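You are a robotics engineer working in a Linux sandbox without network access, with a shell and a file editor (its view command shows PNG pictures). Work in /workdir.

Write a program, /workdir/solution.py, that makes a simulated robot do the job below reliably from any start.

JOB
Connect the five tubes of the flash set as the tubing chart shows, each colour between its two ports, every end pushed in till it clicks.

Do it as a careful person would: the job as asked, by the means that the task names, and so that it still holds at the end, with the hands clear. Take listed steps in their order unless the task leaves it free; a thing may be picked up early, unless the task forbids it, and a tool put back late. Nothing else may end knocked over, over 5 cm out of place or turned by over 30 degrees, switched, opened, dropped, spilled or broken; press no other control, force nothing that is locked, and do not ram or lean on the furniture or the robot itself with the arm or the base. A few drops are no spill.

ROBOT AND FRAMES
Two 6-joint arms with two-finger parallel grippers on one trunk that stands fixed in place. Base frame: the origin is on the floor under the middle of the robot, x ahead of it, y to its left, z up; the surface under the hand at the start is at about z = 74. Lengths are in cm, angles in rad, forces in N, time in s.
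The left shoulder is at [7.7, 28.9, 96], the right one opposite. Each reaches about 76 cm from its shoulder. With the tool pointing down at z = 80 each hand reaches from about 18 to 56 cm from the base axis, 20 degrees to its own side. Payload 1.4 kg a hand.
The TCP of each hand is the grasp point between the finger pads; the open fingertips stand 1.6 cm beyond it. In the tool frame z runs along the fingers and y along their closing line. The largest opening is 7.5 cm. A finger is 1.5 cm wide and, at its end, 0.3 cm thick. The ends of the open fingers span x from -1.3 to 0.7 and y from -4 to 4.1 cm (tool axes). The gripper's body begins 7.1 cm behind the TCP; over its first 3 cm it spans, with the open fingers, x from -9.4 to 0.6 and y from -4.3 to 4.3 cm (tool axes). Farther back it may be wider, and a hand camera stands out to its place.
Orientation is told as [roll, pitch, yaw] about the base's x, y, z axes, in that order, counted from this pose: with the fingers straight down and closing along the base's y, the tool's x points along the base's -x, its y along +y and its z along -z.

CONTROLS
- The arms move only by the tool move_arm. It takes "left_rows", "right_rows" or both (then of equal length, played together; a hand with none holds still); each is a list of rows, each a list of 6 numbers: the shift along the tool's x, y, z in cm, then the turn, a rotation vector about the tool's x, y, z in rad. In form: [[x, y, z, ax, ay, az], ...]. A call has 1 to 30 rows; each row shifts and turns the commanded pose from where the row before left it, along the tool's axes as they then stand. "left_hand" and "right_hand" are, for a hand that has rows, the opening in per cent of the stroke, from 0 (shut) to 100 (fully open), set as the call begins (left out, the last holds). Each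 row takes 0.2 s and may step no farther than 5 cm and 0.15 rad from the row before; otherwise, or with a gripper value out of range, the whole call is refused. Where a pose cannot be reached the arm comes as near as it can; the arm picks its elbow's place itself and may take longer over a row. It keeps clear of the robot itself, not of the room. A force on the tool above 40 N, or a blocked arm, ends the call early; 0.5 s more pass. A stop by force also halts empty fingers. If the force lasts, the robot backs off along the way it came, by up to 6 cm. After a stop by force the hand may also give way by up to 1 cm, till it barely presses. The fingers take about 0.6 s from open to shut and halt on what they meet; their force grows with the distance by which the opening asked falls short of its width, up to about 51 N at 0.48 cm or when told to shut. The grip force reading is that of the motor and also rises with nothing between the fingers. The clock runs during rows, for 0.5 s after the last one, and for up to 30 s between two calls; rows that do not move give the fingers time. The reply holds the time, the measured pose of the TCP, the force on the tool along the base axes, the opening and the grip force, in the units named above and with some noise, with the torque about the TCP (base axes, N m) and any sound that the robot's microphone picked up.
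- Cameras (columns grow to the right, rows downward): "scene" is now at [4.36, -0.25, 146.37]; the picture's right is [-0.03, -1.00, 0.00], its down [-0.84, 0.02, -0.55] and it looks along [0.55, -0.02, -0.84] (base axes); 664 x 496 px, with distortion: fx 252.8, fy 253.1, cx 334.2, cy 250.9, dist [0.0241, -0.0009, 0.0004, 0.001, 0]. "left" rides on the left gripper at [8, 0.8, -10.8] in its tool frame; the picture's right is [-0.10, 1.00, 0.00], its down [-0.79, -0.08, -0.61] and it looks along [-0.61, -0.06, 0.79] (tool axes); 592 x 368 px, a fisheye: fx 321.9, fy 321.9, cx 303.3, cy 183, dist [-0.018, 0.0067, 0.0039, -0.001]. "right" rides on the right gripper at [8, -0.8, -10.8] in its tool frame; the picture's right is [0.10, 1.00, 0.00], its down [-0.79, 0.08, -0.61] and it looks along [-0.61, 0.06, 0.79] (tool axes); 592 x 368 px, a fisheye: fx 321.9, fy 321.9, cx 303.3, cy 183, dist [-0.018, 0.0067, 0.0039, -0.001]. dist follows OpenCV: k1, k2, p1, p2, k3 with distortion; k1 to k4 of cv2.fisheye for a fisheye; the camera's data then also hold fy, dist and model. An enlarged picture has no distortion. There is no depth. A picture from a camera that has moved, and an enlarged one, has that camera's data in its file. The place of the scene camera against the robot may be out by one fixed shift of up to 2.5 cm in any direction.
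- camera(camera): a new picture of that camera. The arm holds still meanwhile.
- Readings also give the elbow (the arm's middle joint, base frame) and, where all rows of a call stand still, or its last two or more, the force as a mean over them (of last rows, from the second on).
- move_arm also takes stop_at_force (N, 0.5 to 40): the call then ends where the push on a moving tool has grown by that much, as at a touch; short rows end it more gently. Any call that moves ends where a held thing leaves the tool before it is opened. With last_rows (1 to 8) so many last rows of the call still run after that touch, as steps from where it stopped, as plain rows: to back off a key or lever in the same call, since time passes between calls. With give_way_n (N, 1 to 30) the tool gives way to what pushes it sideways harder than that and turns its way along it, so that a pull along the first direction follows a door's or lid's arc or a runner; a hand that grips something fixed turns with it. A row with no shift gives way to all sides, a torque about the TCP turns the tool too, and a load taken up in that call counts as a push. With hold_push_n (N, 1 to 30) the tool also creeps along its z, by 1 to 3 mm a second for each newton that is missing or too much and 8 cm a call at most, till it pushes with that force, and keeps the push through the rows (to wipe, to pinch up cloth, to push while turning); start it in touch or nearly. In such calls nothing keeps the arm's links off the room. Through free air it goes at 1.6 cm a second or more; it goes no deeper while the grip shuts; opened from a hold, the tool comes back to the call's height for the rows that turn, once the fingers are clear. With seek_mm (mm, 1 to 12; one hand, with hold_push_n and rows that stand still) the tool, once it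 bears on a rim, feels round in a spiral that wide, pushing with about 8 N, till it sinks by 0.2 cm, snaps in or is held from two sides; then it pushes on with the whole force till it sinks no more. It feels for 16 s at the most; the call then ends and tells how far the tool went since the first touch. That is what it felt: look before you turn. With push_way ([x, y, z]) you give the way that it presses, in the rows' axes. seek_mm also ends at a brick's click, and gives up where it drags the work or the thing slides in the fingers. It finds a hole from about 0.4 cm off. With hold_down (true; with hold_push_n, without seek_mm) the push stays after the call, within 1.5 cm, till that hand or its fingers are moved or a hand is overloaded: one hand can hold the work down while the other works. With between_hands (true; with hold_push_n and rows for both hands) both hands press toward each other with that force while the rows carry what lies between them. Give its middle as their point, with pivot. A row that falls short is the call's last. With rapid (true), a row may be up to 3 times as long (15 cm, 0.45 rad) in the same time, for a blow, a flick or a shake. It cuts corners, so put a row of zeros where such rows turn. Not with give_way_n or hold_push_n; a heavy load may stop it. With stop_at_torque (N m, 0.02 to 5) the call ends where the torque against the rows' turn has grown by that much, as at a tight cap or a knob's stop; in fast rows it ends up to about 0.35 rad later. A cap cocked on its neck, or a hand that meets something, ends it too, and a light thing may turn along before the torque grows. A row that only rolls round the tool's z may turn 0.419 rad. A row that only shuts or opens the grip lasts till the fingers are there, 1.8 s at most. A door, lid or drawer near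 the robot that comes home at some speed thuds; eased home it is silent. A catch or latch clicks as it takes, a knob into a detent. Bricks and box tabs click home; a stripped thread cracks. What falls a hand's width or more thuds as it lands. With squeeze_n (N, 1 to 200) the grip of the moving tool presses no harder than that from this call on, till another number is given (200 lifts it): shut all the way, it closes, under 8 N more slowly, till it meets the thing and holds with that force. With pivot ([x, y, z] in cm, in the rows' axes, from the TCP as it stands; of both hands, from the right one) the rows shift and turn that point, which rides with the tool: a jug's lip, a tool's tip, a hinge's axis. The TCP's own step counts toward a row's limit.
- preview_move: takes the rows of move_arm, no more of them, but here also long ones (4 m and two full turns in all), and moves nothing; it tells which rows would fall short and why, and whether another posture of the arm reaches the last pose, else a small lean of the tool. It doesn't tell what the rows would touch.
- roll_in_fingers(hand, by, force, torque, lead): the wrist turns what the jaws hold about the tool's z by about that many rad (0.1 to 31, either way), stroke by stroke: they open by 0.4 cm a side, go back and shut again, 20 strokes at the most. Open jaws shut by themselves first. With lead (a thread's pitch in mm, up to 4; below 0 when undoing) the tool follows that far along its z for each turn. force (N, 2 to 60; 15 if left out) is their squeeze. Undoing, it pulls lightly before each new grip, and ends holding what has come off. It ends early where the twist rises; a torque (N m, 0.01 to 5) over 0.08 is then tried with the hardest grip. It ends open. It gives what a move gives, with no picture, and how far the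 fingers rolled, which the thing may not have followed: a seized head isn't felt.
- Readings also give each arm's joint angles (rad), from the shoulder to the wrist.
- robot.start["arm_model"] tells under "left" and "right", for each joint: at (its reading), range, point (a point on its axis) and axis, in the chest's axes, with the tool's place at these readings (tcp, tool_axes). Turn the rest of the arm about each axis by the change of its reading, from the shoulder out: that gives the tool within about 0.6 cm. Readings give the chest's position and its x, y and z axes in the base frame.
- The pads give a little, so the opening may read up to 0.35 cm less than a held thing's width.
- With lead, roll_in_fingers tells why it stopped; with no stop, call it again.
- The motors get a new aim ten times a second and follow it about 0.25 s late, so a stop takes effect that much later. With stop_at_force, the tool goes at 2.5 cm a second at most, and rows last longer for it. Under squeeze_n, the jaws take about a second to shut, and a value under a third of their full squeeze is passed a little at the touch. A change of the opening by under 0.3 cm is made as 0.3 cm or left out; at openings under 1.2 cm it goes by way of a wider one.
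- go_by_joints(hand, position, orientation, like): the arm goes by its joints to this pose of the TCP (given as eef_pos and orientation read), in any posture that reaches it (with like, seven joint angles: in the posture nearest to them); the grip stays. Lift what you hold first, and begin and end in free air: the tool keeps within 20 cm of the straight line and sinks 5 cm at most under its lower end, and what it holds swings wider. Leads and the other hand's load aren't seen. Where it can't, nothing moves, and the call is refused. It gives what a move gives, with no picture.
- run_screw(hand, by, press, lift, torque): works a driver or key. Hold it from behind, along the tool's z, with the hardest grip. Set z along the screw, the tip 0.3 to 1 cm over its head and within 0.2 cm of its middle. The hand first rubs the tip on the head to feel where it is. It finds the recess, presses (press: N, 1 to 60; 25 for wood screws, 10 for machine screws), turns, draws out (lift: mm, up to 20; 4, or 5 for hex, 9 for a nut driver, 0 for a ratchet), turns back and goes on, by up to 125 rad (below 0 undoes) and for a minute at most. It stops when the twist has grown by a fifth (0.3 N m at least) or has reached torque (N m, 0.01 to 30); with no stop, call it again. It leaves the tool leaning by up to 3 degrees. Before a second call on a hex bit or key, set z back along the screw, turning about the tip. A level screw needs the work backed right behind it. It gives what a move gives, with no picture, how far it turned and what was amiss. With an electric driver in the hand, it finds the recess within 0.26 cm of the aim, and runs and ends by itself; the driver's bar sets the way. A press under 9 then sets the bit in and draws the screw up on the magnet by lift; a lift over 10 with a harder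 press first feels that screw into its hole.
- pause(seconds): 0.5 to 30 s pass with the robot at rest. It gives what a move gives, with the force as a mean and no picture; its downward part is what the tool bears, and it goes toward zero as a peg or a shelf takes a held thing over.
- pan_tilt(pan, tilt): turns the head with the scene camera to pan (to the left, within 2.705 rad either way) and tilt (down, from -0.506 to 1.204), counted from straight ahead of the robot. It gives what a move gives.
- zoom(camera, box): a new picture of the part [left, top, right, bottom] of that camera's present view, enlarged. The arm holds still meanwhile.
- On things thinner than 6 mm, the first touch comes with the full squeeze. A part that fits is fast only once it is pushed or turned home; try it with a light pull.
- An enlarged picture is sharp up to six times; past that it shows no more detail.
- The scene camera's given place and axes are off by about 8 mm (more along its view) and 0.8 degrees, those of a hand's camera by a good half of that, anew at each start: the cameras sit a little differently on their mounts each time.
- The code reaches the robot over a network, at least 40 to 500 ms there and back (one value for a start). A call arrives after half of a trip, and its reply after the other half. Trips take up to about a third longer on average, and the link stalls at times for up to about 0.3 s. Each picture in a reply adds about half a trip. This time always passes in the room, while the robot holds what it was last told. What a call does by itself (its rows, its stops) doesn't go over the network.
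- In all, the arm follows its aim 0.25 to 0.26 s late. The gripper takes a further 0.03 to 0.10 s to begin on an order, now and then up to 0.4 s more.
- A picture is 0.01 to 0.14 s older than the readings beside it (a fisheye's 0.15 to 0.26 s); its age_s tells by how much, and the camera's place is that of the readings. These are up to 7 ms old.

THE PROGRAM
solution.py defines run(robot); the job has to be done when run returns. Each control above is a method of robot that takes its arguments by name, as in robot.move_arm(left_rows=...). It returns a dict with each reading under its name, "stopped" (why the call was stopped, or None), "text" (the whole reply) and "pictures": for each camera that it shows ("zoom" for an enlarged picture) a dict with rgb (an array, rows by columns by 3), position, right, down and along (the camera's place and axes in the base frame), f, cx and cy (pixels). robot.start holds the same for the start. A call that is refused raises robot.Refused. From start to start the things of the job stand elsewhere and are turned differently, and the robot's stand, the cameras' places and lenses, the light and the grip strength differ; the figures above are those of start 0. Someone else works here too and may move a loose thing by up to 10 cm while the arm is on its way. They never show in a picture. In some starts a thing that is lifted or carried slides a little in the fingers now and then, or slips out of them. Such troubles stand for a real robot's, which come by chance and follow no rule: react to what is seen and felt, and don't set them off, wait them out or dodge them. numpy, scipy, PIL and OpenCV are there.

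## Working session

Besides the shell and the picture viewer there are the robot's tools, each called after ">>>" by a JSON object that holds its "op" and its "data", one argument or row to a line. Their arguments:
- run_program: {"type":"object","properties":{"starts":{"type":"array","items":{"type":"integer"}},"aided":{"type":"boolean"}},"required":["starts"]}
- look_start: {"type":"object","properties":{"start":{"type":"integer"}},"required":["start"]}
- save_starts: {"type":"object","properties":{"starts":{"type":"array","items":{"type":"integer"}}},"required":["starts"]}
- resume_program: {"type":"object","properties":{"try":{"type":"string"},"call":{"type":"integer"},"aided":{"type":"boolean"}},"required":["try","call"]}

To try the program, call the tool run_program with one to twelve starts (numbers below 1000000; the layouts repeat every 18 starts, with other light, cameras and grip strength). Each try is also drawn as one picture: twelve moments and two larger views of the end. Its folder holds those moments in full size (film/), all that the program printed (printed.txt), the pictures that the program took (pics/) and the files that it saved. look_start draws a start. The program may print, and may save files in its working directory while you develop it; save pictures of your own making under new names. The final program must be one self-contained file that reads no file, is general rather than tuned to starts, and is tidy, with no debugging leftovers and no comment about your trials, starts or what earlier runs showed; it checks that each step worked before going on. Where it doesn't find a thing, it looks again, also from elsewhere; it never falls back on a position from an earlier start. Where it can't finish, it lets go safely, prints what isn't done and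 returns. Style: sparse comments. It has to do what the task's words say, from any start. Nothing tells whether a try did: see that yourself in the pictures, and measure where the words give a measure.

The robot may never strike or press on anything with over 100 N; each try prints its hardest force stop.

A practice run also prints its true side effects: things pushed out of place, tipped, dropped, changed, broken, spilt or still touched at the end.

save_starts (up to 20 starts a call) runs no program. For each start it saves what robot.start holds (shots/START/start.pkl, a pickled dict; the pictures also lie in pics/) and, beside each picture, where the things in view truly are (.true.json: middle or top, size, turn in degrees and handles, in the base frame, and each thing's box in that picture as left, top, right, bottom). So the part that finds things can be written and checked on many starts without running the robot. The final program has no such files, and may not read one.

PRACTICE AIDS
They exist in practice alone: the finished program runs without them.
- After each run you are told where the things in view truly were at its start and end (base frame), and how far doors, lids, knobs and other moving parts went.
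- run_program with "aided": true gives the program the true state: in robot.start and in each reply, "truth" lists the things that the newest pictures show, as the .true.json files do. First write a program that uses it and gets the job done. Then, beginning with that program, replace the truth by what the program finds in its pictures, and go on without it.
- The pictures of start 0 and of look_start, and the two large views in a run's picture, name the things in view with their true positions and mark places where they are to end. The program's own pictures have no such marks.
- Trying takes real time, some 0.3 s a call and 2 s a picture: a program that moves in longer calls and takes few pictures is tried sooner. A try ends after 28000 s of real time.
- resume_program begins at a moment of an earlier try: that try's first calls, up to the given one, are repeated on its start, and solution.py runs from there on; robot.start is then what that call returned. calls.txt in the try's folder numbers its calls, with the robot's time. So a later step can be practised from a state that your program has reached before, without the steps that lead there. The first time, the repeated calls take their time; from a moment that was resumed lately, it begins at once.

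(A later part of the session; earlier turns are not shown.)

```bash
cd /workdir; cat scene.py
```

```text
from core import *
from collections import Counter
from dataclasses import dataclass
from functools import partial


def on_level(eye, points, z):
    """Where the rays from the eye through the points meet the level z."""
    rays = points - eye
    return eye + rays * ((z - eye[2]) / rays[..., 2])[..., None]


def locate_set(views):
    """The set's origin and yaw in the base frame, and the camera's pose in the set's frame."""
    guess = vec(50, 28, BENCH_Z)
    views = [v.at(v.R, v.t - guess) for v in views]
    rings = np.vstack([find_rings(v, (-90, 32), (-16, 20)) for v in views])
    spots = on_level(views[0].t, np.c_[0 * rings[:, 0], rings[:, :2]], PORT_Z)
    pairs = match_rings(np.c_[spots[:, 1], spots[:, 0] + PORT_Z, rings[:, 2]], 30)
    if len(pairs) < 7:
        return None
    along, origin = np.polyfit(PORT_Y[pairs[:, 0]], spots[pairs[:, 1]], 1)
    yaw = np.arctan2(-along[0], along[1])
    origin = origin - PORT_Z * Z
    back = rot(-yaw * Z)
    prior = views[0].at(back @ views[0].R, back @ (views[0].t - origin))
    hits = on_front((spots - views[0].t) @ views[0].R, prior.R, prior.t)
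    rough = pose_from_rings(prior, hits[:, 1:], pairs, (1.5, 0.015))
    R, t, _, count = fit_front([v.at(rough.R, rough.t) for v in views], prior, (1.5, 0.015))
    return origin + guess, yaw, R, t, count


def climb(score, start, spread, rounds=7, count=150):
    """Cross-entropy search for the highest score near start."""
    random = np.random.default_rng(0)
    best, scatter = np.array(start, float), np.diag(np.square(spread))
    for _ in range(rounds):
        trials = np.vstack([best, random.multivariate_normal(best, scatter, count)])
        values = score(trials)
        elite = trials[np.argsort(-values)[:count // 8]]
        best, scatter = elite[:5].mean(0), 0.7 * np.cov(elite.T) + 0.3 * scatter
    return best, score(best[None])[0]


HUES = {"red": 0.57, "yellow": 1.43, "green": 2.9, "blue": -2.04}
BODY, RADIUS, NOSE = 1.3, 0.65, 2.2


def grid(*axes):
    return np.stack(np.meshgrid(*axes, indexing="ij"), -1).reshape(-1, len(axes))


def ramp(value, low, high):
    return np.clip((value - low) / (high - low), 0, 1)


def plug_outline():
    """Spots on a plug's outline as (along, across, bulge of an end face), their normals and weights."""
    parts = []
    for side in (-1, 1):
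        out = vec(0, side, 0)
        parts += [(vec(u, 0.7 * side, 0), out, 1.0) for u in np.linspace(-1.1, 1.1, 7)]
        parts += [(vec(u, r * side, 0), out, 0.7) for u, r in ((-1.9, 0.37), (-2.2, 0.31), (-2.7, 0.25), (-3.2, 0.25))]
        parts += [(vec(u, 0.25 * side, 0), out, -0.7) for u in (2.7, 3.2)]
        parts += [(vec(BODY, v * side, np.sqrt(0.49 - v * v)), X, 1.0) for v in (0.15, 0.36, 0.52)]
        parts += [(vec(-BODY, v * side, -np.sqrt(0.49 - v * v)), -X, 1.0) for v in (0.56,)]
    points, normals, weights = map(np.array, zip(*parts))
    return points, normals, weights / weights[weights > 0].sum()


OUTLINE, OUTLINE_NORMALS, OUTLINE_WEIGHTS = plug_outline()
INSIDE = grid(np.linspace(-1.1, 1.1, 6), [-0.45, -0.15, 0.15, 0.45], [0])


@dataclass
class Plug:
    colour: str
    centre: np.ndarray
    yaw: float
    score: float = 1.0


class Plan:
    """The bench from above: for each colour, how surely each spot shows it."""

    SCALE = 10

    def __init__(self, views, low, high):
        self.eye, self.low = views[0].t, np.array(low, float)
        self.x, self.y = np.meshgrid(*[np.arange(a, b, 1 / self.SCALE) for a, b in zip(low, high)], indexing="ij")
        points = np.stack([self.x, self.y, np.full_like(self.x, RADIUS)], -1)
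        layers = np.array([v.read(v.rgb.astype(np.float32), points) for v in views])
        seen = np.isfinite(layers).sum(0)
        light = np.log(np.nan_to_num(layers).sum(0) / np.maximum(seen, 1) + 10).astype(np.float32)
        seen = seen[..., 0] > 0
        ahead = seen & (self.x < -0.5)
        light -= np.median(light[ahead if ahead.any() else seen], 0)
        plain = seen & (np.ptp(light, axis=-1) < 0.15) & (np.abs(light).max(-1) < 0.5)
        self.plain = plain
        light[~seen] = 0
        ground = np.where((plain & ahead)[..., None], light, np.nan)[::4, ::4]
        blank = np.isnan(ground[..., 0])
        ground = ground[tuple(ndimage.distance_transform_edt(blank, return_indices=True)[1])]
        ground = ndimage.median_filter(np.nan_to_num(ground), (11, 11, 1))
        light -= cv2.resize(ground, light.shape[1::-1])
        a, b = light[..., 0] - light[..., 1], light[..., :2].mean(-1) - light[..., 2]
        hue, chroma = np.arctan2(b, a), np.hypot(a, b)
        self.shows = {c: ramp(chroma, 0.15, 0.45) * ramp(np.abs(wrap(hue - h)), 0.5, 0.3) for c, h in HUES.items()}
        self.shows["black"] = ramp(light.max(-1), -0.06, -0.26) * ramp(chroma, 0.3, 0.15)
        self.ink = dict(self.shows, black=-1.5 * np.minimum(light.max(-1), 0))
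        disc = cv2.getStructuringElement(cv2.MORPH_ELLIPSE, (11, 11))
        self.solid = dict(self.shows, black=cv2.morphologyEx(self.shows["black"], cv2.MORPH_CLOSE, disc))
        near = cv2.dilate(np.max([self.shows[c] for c in HUES], 0), np.ones((5, 5)))
        tubes = dict(self.shows, black=ramp(self.ink["black"], 0.7, 1.0) * (1 - near))
        self.others = {c: np.max([tubes[o] for o in tubes if o != c], 0) for c in tubes}
        self.light = light

    def read(self, image, points):
        cells = (points[..., :2] - self.low) * self.SCALE
        return np.nan_to_num(sample(image, cells[..., ::-1].reshape(-1, cells.shape[-2], 2))).reshape(cells.shape[:-1])

    def likeness(self, colour, poses, z=RADIUS):
        """How much each (x, y, yaw) looks like a level plug of this colour."""
        centre = np.c_[poses[:, :2], np.full(len(poses), z)]
        axis = np.c_[np.cos(poses[:, 2]), np.sin(poses[:, 2]), 0 * poses[:, 2]]
        sight = unit(centre - self.eye)
        across = unit(np.cross(axis, sight))
        end_on = (axis * sight).sum(1)[:, None]
        bulge = (axis - end_on * sight) * np.abs(end_on) / np.sqrt(1 - end_on**2)
        frame = np.stack([axis, across, bulge], 1)

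        def at(image, spots):
            return self.read(image, on_level(self.eye, centre[:, None] + spots @ frame, RADIUS))

        step, ink = 0.14 * OUTLINE_NORMALS, self.ink[colour]
        edges = np.tanh(2 * np.maximum(at(ink, OUTLINE - step) - at(ink, OUTLINE + step), 0))
        return 0.75 * edges @ OUTLINE_WEIGHTS + 0.25 * at(self.solid[colour], INSIDE).mean(1)

    def plugs(self, colour, allowed):
        """The likeliest plugs of a colour that have their middle on an allowed spot."""
        thick = (cv2.GaussianBlur(self.solid[colour], (0, 0), 0.4 * self.SCALE) > 0.6) & allowed
        spots = self.low + np.argwhere(thick[::2, ::2]) * 2 / self.SCALE
        if not len(spots):
            return []
        yaws = np.arange(32) * np.pi / 16
        scores = np.array([self.likeness(colour, np.c_[spots, np.full(len(spots), yaw)]) for yaw in yaws])
        best, found = scores.max(0), []
        while best.max() > 0.4 and len(found) < 6:
            k = best.argmax()
            pose, score = climb(lambda p: self.likeness(colour, p), [*spots[k], yaws[scores[:, k].argmax()]],
                                (0.15, 0.15, 0.1), 4, 100)
            found.append(Plug(colour, vec(*pose[:2], RADIUS), wrap(pose[2]), score))
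            offset = (spots - spots[k]) @ rot(pose[2] * Z)[:2, :2]
            best[(np.abs(offset) < (3.0, 1.0)).all(1)] = 0
        return sorted(found, key=lambda p: -p.score)

    def cable(self, plug, length):
        """Spots (x, y, yaw) of the tube behind a plug, 0.5 cm apart, beginning at the boot's end."""
        ridge = cv2.GaussianBlur(self.ink[plug.colour], (0, 0), 0.2 * self.SCALE)
        point, yaw, spots = plug.centre[:2] - 2.3 * heading(plug.yaw)[:2], plug.yaw, []
        for _ in range(int(2 * length)):
            spots.append(vec(*point, yaw))
            yaws = yaw + np.linspace(-0.3, 0.3, 13)
            ahead = point - np.c_[np.cos(yaws), np.sin(yaws)][:, None] * np.arange(0.5, 2.1, 0.25)[:, None]
            support = self.read(ridge, ahead).mean(1) - 0.3 * (yaws - yaw)**2
            if support.max() < 0.15:
                break
            yaw = yaws[support.argmax()]
            point = point - 0.5 * heading(yaw)[:2]
        return spots
```

```bash
cd /workdir; cat job.py; cat dev.py; cat lg.py; cat base.py; cat show.py
```

```text
from scene import *

CHART = {"red": ("SOLVENTS A", "PUMP A"), "blue": ("SOLVENTS B", "PUMP B"), "yellow": ("PUMP OUT", "COLUMN IN"),
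         "green": ("DETECTOR IN", "COLUMN OUT"), "black": ("DETECTOR OUT", "COLLECT IN")}
LENGTHS = {"red": 32, "blue": 32, "yellow": 39.5, "green": 38, "black": 40.5}
TILT, STEEP, BEHIND, OPEN = 0.7, 0.2, 0.3, 2.3
FINGER = np.array([(0.6, 0.3, 1.6), (-0.1, 0.3, 1.6), (-1.0, 0.5, 0.3), (0.6, 0.5, 0.3), (-2.3, 0.7, -0.9),
                   (-3.6, 0.9, -2.1), (0.6, 0.9, -2.1), (-5.6, 1.4, -3.8), (0.6, 1.4, -3.8), (-7.6, 1.9, -4.8),
                   (-9.5, 2.3, -5.4), (-4.5, 2.0, -5.4), (0.6, 2.0, -5.4)])
HOUSING = np.vstack([grid(np.linspace(-9.5, 0.6, 5), [-4.3, 0, 4.3], [-7.1, -10.1]),
                     grid([3.5, 6.9, 10], [-2.4, 0, 2.4], [-10.6, -13.6])])


def pose_at(point, z, yaw, tilt, lean=0.0):
    return vec(point[0], point[1], z, wrap(yaw), tilt, lean)


def raised(pose, z):
    return np.r_[pose[:2], z, pose[3:]]


@dataclass
class Hold:
    """A place to take a tube by: its plug, or the tube itself at some distance behind the plug."""
    plug: Plug
    point: np.ndarray
    yaw: float
    behind: float

    @classmethod
    def of(cls, plug):
        return cls(plug, plug.centre - BEHIND * heading(plug.yaw), plug.yaw, BEHIND)

    @property
    def width(self):
        return 2 * RADIUS if self.behind < BODY else 0.5

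    @property
    def gap(self):
        return self.width + 1.0


class Job:
    def __init__(self, robot):
        self.rig = Rig(robot)
        self.scene = View(robot.start["pictures"]["scene"])
        self.filled, self.setbacks = set(), Counter()
        self.plan, self.loose, self.edges = None, [], None

    # ---- looking ----

    def overview(self):
        boxes = [self.scene.box(grid([27, 60], [y - 22, y + 22], [BENCH_Z])) for y in (40, 0, -40)]
        return [View(self.rig.zoom("scene", box)) for box in boxes]

    def find_set(self):
        for arm in self.rig.arms:
            arm.park()
        views = self.overview()
        origin, yaw, R, t, count = locate_set(views)
        self.scene_pose = R, t
        self.rig.calibration = Calibration({a.hand: a.chain for a in self.rig.arms}, origin, yaw)
        plan = Plan([v.at(R, t) for v in views], (-30, -90), (0, 30))
        self.edges = (plan.x[plan.plain[:, 300:900].mean(1) > 0.5, 0].min(),
                      plan.y[0, plan.plain[150:290].mean(0) > 0.5].min())

    def calibrate(self, arm):
        calibration, views, readings = self.rig.calibration, [], []
        for y, x, z, yaw, tilt in [(14, -11, 9, 0, 0.6), (22, -8, 6, 0, 0.7), (8, -7, 5, 0, 0.7), (-4, -8, 6, -0.5, 0.5),
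                                   (2, -9, 6, 0.6, 0.5), (14, -10, 9, 0, 0.2), (20, -8, 6, -0.8, 0.6)]:
            pose = vec(x, np.clip(arm.side * y - calibration.x[1], -54, -3), z, arm.side * yaw, tilt, 0)
            arm.move(*([] if views else [raised(pose, 18)]), pose, rest=2, gap=STROKE)
            views.append(arm.look([100, 30, 510, 300]))
            readings.append(arm.reading())
            self.sight(arm, views[-1], readings[-1], 6.0 if len(views) == 1 else 3.0)
        calibration.sightings = [s for s in calibration.sightings if s[0] != arm.hand]
        arm.shift = find_fingertips(views, arm.sense("finger_gap"))
        seen = sum(self.sight(arm, view.at(*arm.mount()), reading, 3.0) for view, reading in zip(views, readings))
        print(arm.hand, seen, arm.shift, calibration.x[:4])
        self.withdraw(arm)

    def sight(self, arm, view, reading, reach):
        """Adds what a hand's picture shows of the set's front to the calibration."""
        p, R = self.rig.calibration.true_pose(arm.hand, *reading)
        R, t, information, count = sight_front(view.at(R @ view.R, p + R @ view.t), reach, (reach / 3, 0.05))
        if count > 40:
            self.rig.calibration.add(arm.hand, reading, (view.R, view.t), R, t, information)
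        return count > 40

    def on_bench(self, plan):
        beside = (plan.y > MODULES[0][0] + 0.6) | (plan.y < MODULES[-1][1] - 0.6)
        free = (plan.x > self.edges[0]) & (plan.y > self.edges[1]) & ((plan.x < -0.5) | beside)
        for port in self.filled:
            x, y, _ = on_level(plan.eye, vec(-BODY, PORTS[port], PORT_Z), RADIUS)
            free &= np.hypot(plan.x - x, plan.y - y) > 1.3
        return free

    def survey(self):
        self.plan = plan = Plan([v.at(*self.scene_pose) for v in self.overview()], (-24, -80), (5, 34))
        self.loose = []
        for colour, ports in CHART.items():
            for port in self.filled & set(ports):
                score = plan.likeness(colour, vec(-BODY, PORTS[port], 0)[None], PORT_Z)[0]
                print(f"  {port} {score:.2f}", end="")
            count = len(set(ports) - self.filled)
            self.loose += [p for p in plan.plugs(colour, self.on_bench(plan)) if p.score > 0.6][:count] if count else []
        print("\nloose", *[f"{p.colour[:3]}({p.centre[0]:.1f},{p.centre[1]:.1f},{np.degrees(p.yaw):.0f}|{p.score:.2f})" for p in self.loose])

    # ---- what can be done ----

    def room(self, pose, gap):
        """The least distance of the hand from the set and the plugs in it."""
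        finger = FINGER + gap / 2 * Y
        p, R = frame(pose)
        x, y, z = (p + np.vstack([finger, finger * (1, -1, 1), HOUSING]) @ R.T).T
        beside = np.maximum(y - MODULES[0][0], MODULES[-1][1] - y)
        apart = np.minimum(np.maximum(np.maximum(-x, z - SET_TOP), beside), np.maximum(2.5 - x, np.minimum(beside, 28 - y)) + (z > 12) * 2)
        for port in self.filled:
            apart = np.minimum(apart, np.sqrt(np.minimum(x + 5, 0)**2 + (y - PORTS[port])**2 + (z - PORT_Z)**2) - 1)
        return apart.min()

    def crowding(self, colour, point, yaw, inner, outer, length=0.8):
        """How much of the strips to both sides of a point is taken by tubes of other colours."""
        across = np.linspace(inner, outer, 5)
        spots = grid(np.linspace(-length, length, 7), np.r_[across, -across], [0]) @ rot(yaw * Z).T
        return self.plan.read(self.plan.others[colour], spots + vec(point[0], point[1], 0)).mean()

    def fits(self, arm, pose, gap, margin=0.06):
        return self.room(pose, gap) > 0.35 and arm.reaches(pose, margin) and arm.reaches(raised(pose, 6), margin / 2)

    def port_pose(self, port):
        return vec(-BODY - BEHIND, PORTS[port], PORT_Z - RADIUS, 0, TILT, 0)

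    def serves(self, arm, port):
        pose = self.port_pose(port)
        return arm.reaches(pose) and arm.reaches(pose + vec(2, 0, 0, 0, 0.3, 0))

    def can_connect(self, arm, point, yaw, port, slack=0.0):
        return self.served[arm.hand, port] and all(
            self.fits(arm, pose_at(point, 0, yaw + turn, TILT), OPEN) for turn in {-slack, slack})

    def port_for(self, plug):
        """The port that this end belongs in so that its tube does not cross itself."""
        free = [port for port in CHART[plug.colour] if port not in self.filled]
        mate = self.mate(plug)
        on_left = plug.centre[1] > mate.centre[1] if mate else plug.yaw > 0
        return free[0] if on_left else free[-1]

    def mate(self, plug):
        return next((p for p in self.loose if p.colour == plug.colour and p is not plug), None)

    def anchor(self, plug):
        """The point that the tube comes from, and this end's easy distance from it."""
        length = LENGTHS[plug.colour]
        for port in self.filled & set(CHART[plug.colour]):
            return vec(-9, PORTS[port], 0), length - 10.5
        mate = self.mate(plug)
        return (mate.centre if mate else plug.centre - length * heading(plug.yaw)) * (1, 1, 0), length

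    def connections(self):
        for plug in self.loose:
            hold, port = Hold.of(plug), self.port_for(plug)
            other = next(p for p in CHART[plug.colour] if p != port)
            cost = 40 * self.crowding(plug.colour, hold.point, hold.yaw, 0.7, 1.7) + 3 * (1 - plug.score) + 3 * self.setbacks[plug.colour, port]
            if other in self.filled:
                cost -= 3
            else:
                side = np.sign(PORTS[other] - PORTS[port])
                trailing = vec(-8, PORTS[port] + side * (LENGTHS[plug.colour] - 10), 0)
                cost += 3 * (not any(self.can_connect(a, trailing, side * 1.5, other) for a in self.rig.arms))
                cost += 0.02 * abs(PORTS[port] - plug.centre[1])
                cost += 5 * (side * (self.anchor(plug)[0][1] - PORTS[port]) < 3)
            for arm in self.rig.arms:
                if self.can_connect(arm, hold.point, hold.yaw, port):
                    aside = -arm.side * (PORTS[port] + self.rig.calibration.x[1])
                    yield cost + 0.02 * aside, partial(self.connect, arm, hold, port), (plug.colour, port)

    def holds(self, plug):
        yield Hold.of(plug)
        for k, spot in list(enumerate(self.plan.cable(plug, 10)))[3::3]:
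            yield Hold(plug, vec(*spot[:2], 0), spot[2], 2.3 + k / 2)

    def places(self, plug):
        """Free spots where this end would stay as it is put down, the best first."""
        anchor, easy = self.anchor(plug)
        held = bool(self.filled & set(CHART[plug.colour]))
        port, found = self.port_for(plug), []
        for spot in grid(np.arange(self.edges[0] + 3.5, -4.4, 1.5), np.arange(self.edges[1] + 4, 22, 2), [0]):
            span, way = spot - anchor, np.linalg.norm(spot - plug.centre * (1, 1, 0))
            stretch, yaw = np.linalg.norm(span) - easy, np.arctan2(span[1], span[0])
            if way < 3 or stretch < (-5 if held else -2) or (held and stretch > 2):
                continue
            if not held and stretch > 8:
                yaw = np.arctan2(*(spot - anchor - 0.5 * stretch * unit(plug.centre - anchor))[1::-1])
            crowd = self.crowding(plug.colour, spot, yaw, 0.2, 2.6, 2.6)
            found.append((0.04 * way + 25 * crowd + 0.03 * abs(spot[0] + 10) + 1.5 * abs(wrap(yaw - plug.yaw)), spot, yaw))
        return sorted(found, key=lambda f: f[0])

    def shifts(self):
        for plug in self.loose:
            port, body = self.port_for(plug), Hold.of(plug)
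            if (any(self.can_connect(arm, body.point, body.yaw, port) for arm in self.rig.arms)
                    and self.crowding(plug.colour, body.point, body.yaw, 0.7, 1.7) < 0.05
                    and self.setbacks[plug.colour, port] <= self.setbacks[plug.colour, "shift"]):
                continue
            takes = []
            for hold in self.holds(plug):
                crowd = self.crowding(plug.colour, hold.point, hold.yaw, hold.width / 2, hold.gap / 2 + 0.55)
                for arm in self.rig.arms:
                    for flip in (0, np.pi):
                        if self.fits(arm, pose_at(hold.point, 0, hold.yaw + flip, STEEP), hold.gap):
                            takes.append((40 * crowd + 0.25 * hold.behind + (hold.behind > BODY), arm, hold, flip))
            takes.sort(key=lambda t: t[0])
            for cost, spot, yaw in self.places(plug) if takes else []:
                if not any(self.can_connect(a, spot, yaw, port, 0.15) for a in self.rig.arms):
                    continue
                for extra, arm, hold, flip in takes[:6]:
                    target = pose_at(spot - hold.behind * heading(yaw), 0, yaw + flip, STEEP)
                    if self.fits(arm, target, hold.gap):
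                        cost += extra + 3 * self.setbacks[plug.colour, "shift"]
                        yield 4 + cost, partial(self.shift, arm, hold, flip, target), (plug.colour, "shift")
                        break
                else:
                    continue
                break

    def rakes(self):
        for plug in self.loose:
            if plug.centre[0] < -3.5 or not MODULES[-1][1] - 2 < plug.centre[1] < MODULES[0][0] + 2:
                continue
            for k, spot in list(enumerate(self.plan.cable(plug, 8)))[1::2]:
                for arm in self.rig.arms:
                    for side in (-1, 1):
                        start = vec(min(spot[0] + 1.1, -0.4), spot[1], 0, side * np.pi / 2, 0.1, -side * 0.4)
                        end = start - vec(7, 0, 0, 0, 0, 0)
                        if self.room(start, 0) > 0.05 and all(arm.reaches(p) for p in (start, end, raised(start, 8))):
                            cost = 5 + 0.1 * k + max(0, spot[0] + 1.1) * 3 + 3 * self.setbacks[plug.colour, "rake"]
                            yield cost, partial(self.rake, arm, start, end), (plug.colour, "rake")

    def choose(self):
        options = list(self.connections())
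        if not options or min(o[0] for o in options) > 3:
            options += list(self.shifts()) + list(self.rakes())
        return min(options, key=lambda o: o[0], default=None)

    # ---- doing it ----

    def withdraw(self, arm):
        if arm.goal is not None:
            tip = arm.tip()
            above = np.r_[min(tip[0], -3), tip[1], tip[2] + 6, arm.goal[3:]]
            arm.move(above, vec(min(tip[0], -8), tip[1], 17, above[3] / 2, 0.3, 0), step=3)
        arm.park()

    def approach(self, arm, pose, gap):
        arm.move(vec(min(pose[0], -8), pose[1], 17, pose[3] / 2, 0.3, 0), raised(pose, max(pose[2], 10)), pose, gap=gap, rest=2)

    def spot_again(self, arm, plug):
        """The plug as the hand's camera sees it."""
        p, R = arm.frame()
        view = arm.in_set(arm.look_at(R.T @ (plug.centre - p), 5))
        plan = Plan([view], plug.centre[:2] - 6, plug.centre[:2] + 6)
        pose, score = climb(lambda p: plan.likeness(plug.colour, p), [*plug.centre[:2], plug.yaw], (0.5, 0.5, 0.1), 7, 300)
        print("  seen", np.round(pose - [*plug.centre[:2], plug.yaw], 2), round(score, 2))
        if score < 0.5 or np.linalg.norm(pose[:2] - plug.centre[:2]) > 1.5:
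            raise Halted(f"the {plug.colour} plug is not where it was")
        return Plug(plug.colour, vec(*pose[:2], RADIUS), pose[2], score)

    def take(self, arm, hold, flip, tilt):
        pose = pose_at(hold.point, 0, hold.yaw + flip, tilt)
        hover = vec(*pose[:2], 6, pose[3], min(tilt, 0.45), 0)
        self.approach(arm, hover if self.fits(arm, hover, hold.gap) else raised(pose, 8), hold.gap)
        if hold.behind < BODY:
            seen = Hold.of(self.spot_again(arm, hold.plug))
            pose = pose_at(seen.point, 0, hold.yaw + flip, tilt)
        arm.move(raised(pose, 1.9), step=2, rest=1)
        arm.settle()
        arm.drive([(arm.aim[0] - 2.1 * Z, arm.aim[1])], step=0.5, rest=2)
        print("  down", np.round(arm.tip() - pose[:3], 2), arm.sense("mean force"))
        if arm.tip()[2] > 0.45:
            raise Halted("the fingers landed on something")
        gap = arm.grip(0)
        print("  gap", gap)
        if not hold.width - 0.3 < gap < hold.width + 0.25:
            raise Halted(f"the fingers did not close on the {hold.plug.colour} tube")
        return pose

    def carry(self, arm, start, end):
        """Lifts, and goes as low as the set allows to above the end."""
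        path = np.linspace(start, end, 12)
        path[1:-1, 0] = np.minimum(path[1:-1, 0], -5.5)
        z = next((z for z in (4.5, 6.5) if all(self.room(raised(p, z), 1.4) > 0.8 for p in path[1:-1])), 9)
        gap = arm.sense("finger_gap")
        arm.move(*[raised(p, z) for p in path[[0, 1, 4, 7, 10, 11]]], step=2, turn=0.1)
        if arm.sense("finger_gap") < 0.6 * gap:
            raise Halted("the tube slipped out")

    def shift(self, arm, hold, flip, target):
        print(f"{arm.hand} hand: moving the {hold.plug.colour} tube", hold.point.round(1), hold.behind, flip, target.round(2))
        self.carry(arm, self.take(arm, hold, flip, STEEP), target)
        arm.move(target, step=1, rest=1)
        arm.grip(hold.gap + 0.3)

    def rake(self, arm, start, end):
        print(f"{arm.hand} hand: raking", start.round(2))
        self.approach(arm, raised(start, 8) - vec(1, 0, 0, 0, 0, 0), 0)
        arm.move(raised(start, 1.8), step=1.5, rest=1)
        arm.settle()
        arm.move(raised(start, -0.1), step=0.5, rest=1)
        print("  down", np.round(arm.tip() - start[:3], 2), arm.sense("contact_force"))
        arm.move(raised(end, 0), step=0.7)

    def connect(self, arm, hold, port):
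        print(f"{arm.hand} hand: {hold.plug.colour} to {port}")
        start = self.take(arm, hold, 0, TILT)
        before = self.port_pose(port) - vec(1.4, 0, 0, 0, 0, 0)
        self.carry(arm, start, before - vec(2.5, 0, 0, 0, 0, 0))
        arm.move(before - vec(1.5, 0, 0, 0, 0, 0), step=1, rest=2)
        view = arm.look([100, 30, 510, 300])
        tip = arm.tip()
        print("  sight", self.sight(arm, view, arm.reading(), 1.0), np.round(arm.tip() - tip, 2))
        nose = TIP + attitude(0, TILT).T @ vec(NOSE + BEHIND, 0, RADIUS)
        arm.look_at(TIP + attitude(0, TILT).T @ vec(BEHIND, 0, RADIUS), 2.2)
        ring = [(np.sin(a), np.cos(a)) for a in np.arange(6) * np.pi / 3]
        for dy, dz in np.vstack([(0, 0), 0.35 * np.array(ring)]):
            arm.move(before + vec(-0.3, dy, dz, 0, 0, 0), before + vec(0, dy, dz, 0, 0, 0), step=0.5, rest=1)
            arm.settle(0.05)
            if self.push(arm, nose):
                self.filled.add(port)
                arm.look_at(TIP + attitude(0, TILT).T @ vec(BEHIND, 0, RADIUS), 2.2)
                arm.grip(2.6)
                return
        raise Halted(f"the {hold.plug.colour} plug did not click into {port}")

    def push(self, arm, nose):
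        """Pushes the held plug straight ahead, harder and harder while it goes in. True at its click."""
        (p, R), start = arm.aim, arm.tip()
        ahead = heading(self.rig.calibration.x[3])
        self.rig.sounds.clear()
        arm.drive([(p + 0.6 * ahead, R)], step=0.3, rest=2)
        trace = []
        for force in (2, 4, 6.5, 9, 11.5, 14, 16.5, 19, 21.5, 24):
            arm.press((p + (arm.tip()[0] - start[0] + 0.1) * ahead, R), nose, force * ahead)
            trace.append(np.r_[arm.tip(), arm.sense("mean force")])
            if self.rig.sounds or (force == 9 and trace[-1][0] - trace[0][0] < 0.25 and trace[-1][0] < -2.1):
                break
        print("  push", start.round(2), self.rig.sounds, "x", np.round(trace, 2)[:, 0].tolist(), "end", trace[-1].round(2))
        arm.drive([(p + (arm.tip() - start) - 0.02 * force * ahead, R)], step=0.8, rest=1)
        return any("snap" in sound or "click" in sound for sound in self.rig.sounds)

    def let_go(self, arm):
        if arm.goal is not None and arm.sense("grip_force") > 5 and arm.sense("finger_gap") > 0.2:
            tip = arm.tip()
            arm.move(np.r_[min(tip[0], -7), tip[1:], arm.goal[3:]], np.r_[min(tip[0], -7), tip[1], 0.3, arm.goal[3:]], step=1)
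        arm.grip(OPEN)

    def run(self):
        self.find_set()
        for arm in self.rig.arms:
            self.calibrate(arm)
        self.served = {(arm.hand, port): self.serves(arm, port) for arm in self.rig.arms for port in PORTS}
        for _ in range(28):
            self.survey()
            if len(self.filled) == len(PORTS):
                break
            choice = self.choose()
            if choice is None:
                break
            cost, action, key = choice
            print(f"[{self.rig.state['time_s']:.0f}] cost {cost:.1f}", end=" ")
            arm = action.args[0]
            self.setbacks[key] += 1
            try:
                action()
            except Halted as reason:
                print("  HALTED", reason)
                self.let_go(arm)
            self.withdraw(arm)
        print("open ports:", set(PORTS) - self.filled)
import os,pickle,time,sys
from job import *
np.set_printoptions(precision=2,suppress=True,linewidth=220)
class Rec:
    """wraps the robot: keeps pictures with the readings beside them, and all calls"""
    def __init__(s,robot):
        s.r=robot;s.start=robot.start;s.Refused=robot.Refused;s.n=0;s.last=robot.start;s.job=None
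        os.makedirs('k',exist_ok=True);s.log=open('calls.pkl','wb')
        pickle.dump(robot.start,open('start.pkl','wb'))
    def __getattr__(s,name):
        def f(**k):
            r=getattr(s.r,name)(**k);s.n+=1
            if 'left_eef_pos' in r: s.last=r
            fr=sys._getframe();names=[];info={}
            while fr:
                if fr.f_code.co_filename.endswith('job.py'):
                    names.append(fr.f_code.co_name)
                    for v in('hold','plug','port'):
                        if v in fr.f_locals: info.setdefault(v,fr.f_locals[v])
                fr=fr.f_back
            read={a:b for a,b in s.last.items() if a not in('pictures','text','truth')}
            j=s.job;cal=j.rig.calibration if j else None
            pickle.dump(dict(n=s.n,name=name,fn=names,read=read,aims=[a.aim for a in j.rig.arms] if j else None,x=cal.x.copy() if cal else None),s.log);s.log.flush()
            for key,p in r.get('pictures',{}).items():
                d=dict(p);d['read']=read;d['truth']=r.get('truth');d['info']=info
                d['rgb']=cv2.imencode('.jpg',p['rgb'][...,::-1],[1,97,cv2.IMWRITE_JPEG_SAMPLING_FACTOR,cv2.IMWRITE_JPEG_SAMPLING_FACTOR_444])[1]
                if cal:
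                    d['x']=cal.x.copy();d['filled']=set(j.filled);d['scene_pose']=j.scene_pose;d['edges']=j.edges
                    for a in j.rig.arms:
                        if a.hand==k.get('camera'): d['mount']=a.mount();d['frame']=a.frame()
                pickle.dump(d,open(f"k/{s.n:04d}_{k.get('camera')}_{[n for n in names if n!='overview'][0]}.pkl",'wb'))
            return r
        return f
def run(robot):
    robot=Rec(robot);robot.job=Job(robot);robot.job.run()
import sys,pickle,glob
from job import *
np.set_printoptions(precision=2,suppress=True,linewidth=220)
def calls(run):
    f=open(f'{run}/calls.pkl','rb');out=[]
    while True:
        try: out.append(pickle.load(f))
        except Exception: return out
def rundir(a): return glob.glob(f'/workdir/runs/{a}*')[0]
if __name__=='__main__':
    run=rundir(sys.argv[1]);C=calls(run);t0,t1=float(sys.argv[2]),float(sys.argv[3]);h=sys.argv[4]
    st=pickle.load(open(run+'/start.pkl','rb'));cal=Calibration({k:Chain(st,k) for k in HANDS},vec(0,0,0),0)
    for c in C:
        r=c['read']
        if t0<=r['time_s']<=t1:
            cal.x=c['x'];R=Rotation.from_euler('xyz',r[h+'_orientation']).as_matrix()@DOWN;q=np.array(r[h+'_joint angles'])[JOINTS]
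            p,Rt=cal.true_pose(h,np.array(r[h+'_eef_pos']),R,q);aim=c['aims'][HANDS.index(h)]
            e=Rotation.from_matrix(Rt@DOWN).as_euler('yxz')
            print(c['n'],r['time_s'],'/'.join(c['fn'][:2]),'tip',p+Rt@TIP,'ytl',vec(e[2],-e[0],e[1]),'lag',aim[0]-r[h+'_eef_pos'],round(np.linalg.norm(rotvec(aim[1]@R.T)),2),'q',q,'F',r[h+'_contact_force'],r[h+'_finger_gap'],r.get('heard',''),(r['stopped'] or '')[:70])
import numpy as np, cv2, pickle, time, os, sys, json
from scipy.spatial.transform import Rotation as Rot
R0=np.diag([-1.,1.,-1.])
def ori(rpy): return Rot.from_euler('xyz',rpy).as_matrix()@R0
def rpy_of(R): return Rot.from_matrix(R@R0.T).as_euler('xyz')
def rot(v): return cv2.Rodrigues(np.asarray(v,float))[0]
def rvec(R): return Rot.from_matrix(R).as_rotvec()
def unit(v): v=np.asarray(v,float); return v/np.linalg.norm(v)
def yt(yaw,tilt): return rot([0,0,yaw])@rot([0,-tilt,0])@R0
def rows_to(p,R,p1,R1,step=4.0,turn=0.13):
    rv=rvec(R.T@R1)
    n=int(max(1,np.ceil(np.linalg.norm(p1-p)/step),np.ceil(np.linalg.norm(rv)/turn)))
    out=[];Rc=R
    for i in range(n):
        out.append(list(Rc.T@(p1-p)/n)+list(rv/n)); Rc=Rc@rot(rv/n)
    return [[float(v) for v in r] for r in out]
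J=[0,1,3,4,5,6]
class Kin:
    def __init__(s,st,h):
        m=st['arm_model'][h]
        s.at=np.array(m['at'])[J];s.rng=np.array(m['range'])[J]
        s.pt=np.array(m['point'])[J]+np.array(st['chest position']);s.ax=np.array([unit(a) for a in np.array(m['axis'])[J]])
        s.tcp=np.array(m['tcp'])+np.array(st['chest position']);s.R=Rot.from_matrix(np.array(m['tool_axes']).T).as_matrix()
    def fk(s,q,full=False):
        R=np.eye(3);t=np.zeros(3);P=[];A=[]
        for i in range(6):
            P.append(R@s.pt[i]+t);A.append(R@s.ax[i])
            Ri=rot(s.ax[i]*(q[i]-s.at[i]))
            t=R@(s.pt[i]-Ri@s.pt[i])+t;R=R@Ri
        p=R@s.tcp+t
        if full: return p,R@s.R,np.array(P),np.array(A)
        return p,R@s.R
    def ik(s,p,R,q=None,it=60):
        q=s.at.copy() if q is None else np.array(q,float)
        for k in range(it):
            p0,Rc,P,A=s.fk(q,True)
            e=np.r_[p-p0,20*cv2.Rodrigues(R@Rc.T)[0].ravel()]
            if np.linalg.norm(e)<0.01:break
            Jm=np.vstack([np.cross(A,p0-P).T,20*A.T])
            dq=np.linalg.solve(Jm.T@Jm+0.5*np.eye(6),Jm.T@e)
            dq*=min(1,0.4/np.abs(dq).max())
            q=np.clip(q+dq,s.rng[:,0],s.rng[:,1])
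        return q,np.linalg.norm(e)
def cam_R(pic): return np.array([pic['right'],pic['down'],pic['along']],float).T
def proj_cam(pic,X):
    X=np.asarray(X,float);x=X[...,0]/X[...,2];y=X[...,1]/X[...,2]
    m=pic.get('model');d=pic.get('dist')
    if m=='fisheye':
        r=np.hypot(X[...,0],X[...,1])+1e-12;th=np.arctan2(r,X[...,2]);t2=th*th
        k=th*(1+t2*(d[0]+t2*(d[1]+t2*(d[2]+t2*d[3]))))/r
        x=X[...,0]*k;y=X[...,1]*k
    elif m=='radial':
        r2=x*x+y*y;k=1+r2*(d[0]+r2*(d[1]+r2*d[4]))
        x,y=x*k+2*d[2]*x*y+d[3]*(r2+2*x*x),y*k+d[2]*(r2+2*y*y)+2*d[3]*x*y
    return np.stack([pic['f']*x+pic['cx'],pic.get('fy',pic['f'])*y+pic['cy']],-1)
def proj(pic,X): return proj_cam(pic,(np.asarray(X,float)-pic['position'])@cam_R(pic))
def rays_cam(pic,uv):
    uv=np.asarray(uv,float);sh=uv.shape[:-1]
    K=np.array([[pic['f'],0,pic['cx']],[0,pic.get('fy',pic['f']),pic['cy']],[0,0,1]])
    u=uv.reshape(-1,1,2);m=pic.get('model')
    if m=='fisheye': n=cv2.fisheye.undistortPoints(u,K,np.array(pic['dist'],float))
    else: n=cv2.undistortPoints(u,K,np.array(pic['dist'],float) if m else None)
    d=np.c_[n.reshape(-1,2),np.ones(len(n))]
    return (d/np.linalg.norm(d,axis=1,keepdims=True)).reshape(*sh,3)
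def rays(pic,uv): return rays_cam(pic,uv)@cam_R(pic).T
def on_z(pic,uv,z):
    d=rays(pic,uv);p=np.asarray(pic['position'])
    return p+d*((z-p[2])/d[...,2])[...,None]
def box_for(pic,X):
    u=proj(pic,X);h,w=pic['rgb'].shape[:2]
    return [int(max(0,u[:,0].min())),int(max(0,u[:,1].min())),int(min(w,u[:,0].max()+1)),int(min(h,u[:,1].max()+1))]
class Bot:
    def __init__(s,robot):
        s.r=robot;st=robot.start;s.last=st;s.log=[];s.n=0
        s.P={h:(np.array(st[h+'_eef_pos']),ori(st[h+'_orientation'])) for h in('left','right')}
    def pose(s,h): return np.array(s.last[h+'_eef_pos']),ori(s.last[h+'_orientation'])
    def q(s,h): return np.array(s.last[h+'_joint angles'])[J]
    def note(s,r):
        if 'left_eef_pos' in r: s.last=r
        return r
    def go(s,h,p,R,step=4.0,turn=0.13,still=0,**k):
        p=np.array(p,float)
        rows=rows_to(*s.P[h],p,R,step,turn)+[[0.]*6]*still
        while rows:
            r=s.note(s.r.move_arm(**{h+'_rows':rows[:30]},**k));rows=rows[30:]
        s.P[h]=(p,R)
        if r['stopped']: print('STOP',r['stopped']); s.P[h]=s.pose(h)
        return r
    def both(s,pl,Rl,pr,Rr):
        a=rows_to(*s.P['left'],np.array(pl,float),Rl);b=rows_to(*s.P['right'],np.array(pr,float),Rr)
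        n=max(len(a),len(b));z=[[0.]*6]
        r=s.note(s.r.move_arm(left_rows=a+z*(n-len(a)),right_rows=b+z*(n-len(b))))
        s.P={'left':(np.array(pl,float),Rl),'right':(np.array(pr,float),Rr)};return r
    def keep(s,r,key,tag):
        p=r['pictures'][key];s.n+=1
        d=dict(p);d['tag']=tag;d['read']={k:v for k,v in s.last.items() if k not in('pictures','text')};d['truth']=r.get('truth')
        d['rgb']=cv2.imencode('.png',p['rgb'][...,::-1])[1]
        os.makedirs('k',exist_ok=True);pickle.dump(d,open(f'k/{s.n:03d}_{tag}.pkl','wb'))
        return p
    def cam(s,c,tag=''): return s.keep(s.r.camera(camera=c),c,c+tag)
    def zoom(s,c,box,tag=''): return s.keep(s.r.zoom(camera=c,box=[int(b) for b in box]),'zoom',c+'z'+tag)
def load(f):
    d=pickle.load(open(f,'rb'));d['rgb']=cv2.imdecode(d['rgb'],1)[...,::-1].copy();return d
import sys,glob
from base import *
def mont(ims,out='/workdir/tmp/m.png',cols=3,scale=1.0,names=None):
    ims=[cv2.resize(i,None,fx=scale,fy=scale,interpolation=cv2.INTER_AREA if scale<1 else cv2.INTER_CUBIC) for i in ims]
    w=max(i.shape[1] for i in ims);h=max(i.shape[0] for i in ims)
    W=np.zeros((h*((len(ims)+cols-1)//cols),w*min(cols,len(ims)),3),np.uint8)
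    for k,i in enumerate(ims):
        i=np.ascontiguousarray(i if i.ndim==3 else np.dstack([i]*3))
        if names: cv2.putText(i,names[k],(3,12),0,0.45,(255,0,255),1)
        W[(k//cols)*h:(k//cols)*h+i.shape[0],(k%cols)*w:(k%cols)*w+i.shape[1]]=i
    cv2.imwrite(out,W[...,::-1])
if __name__=='__main__':
    a=sys.argv;fs=a[3:]
    ims=[]
    for f in fs:
        i=load(f)['rgb'] if f.endswith('pkl') else cv2.imread(f)[...,::-1]
        if 'left' in f or 'right' in f: i=i[::-1,::-1]
        ims.append(i)
    mont(ims,cols=int(a[1]),scale=float(a[2]),names=[f.split('start')[-1][:-4] for f in fs])
```

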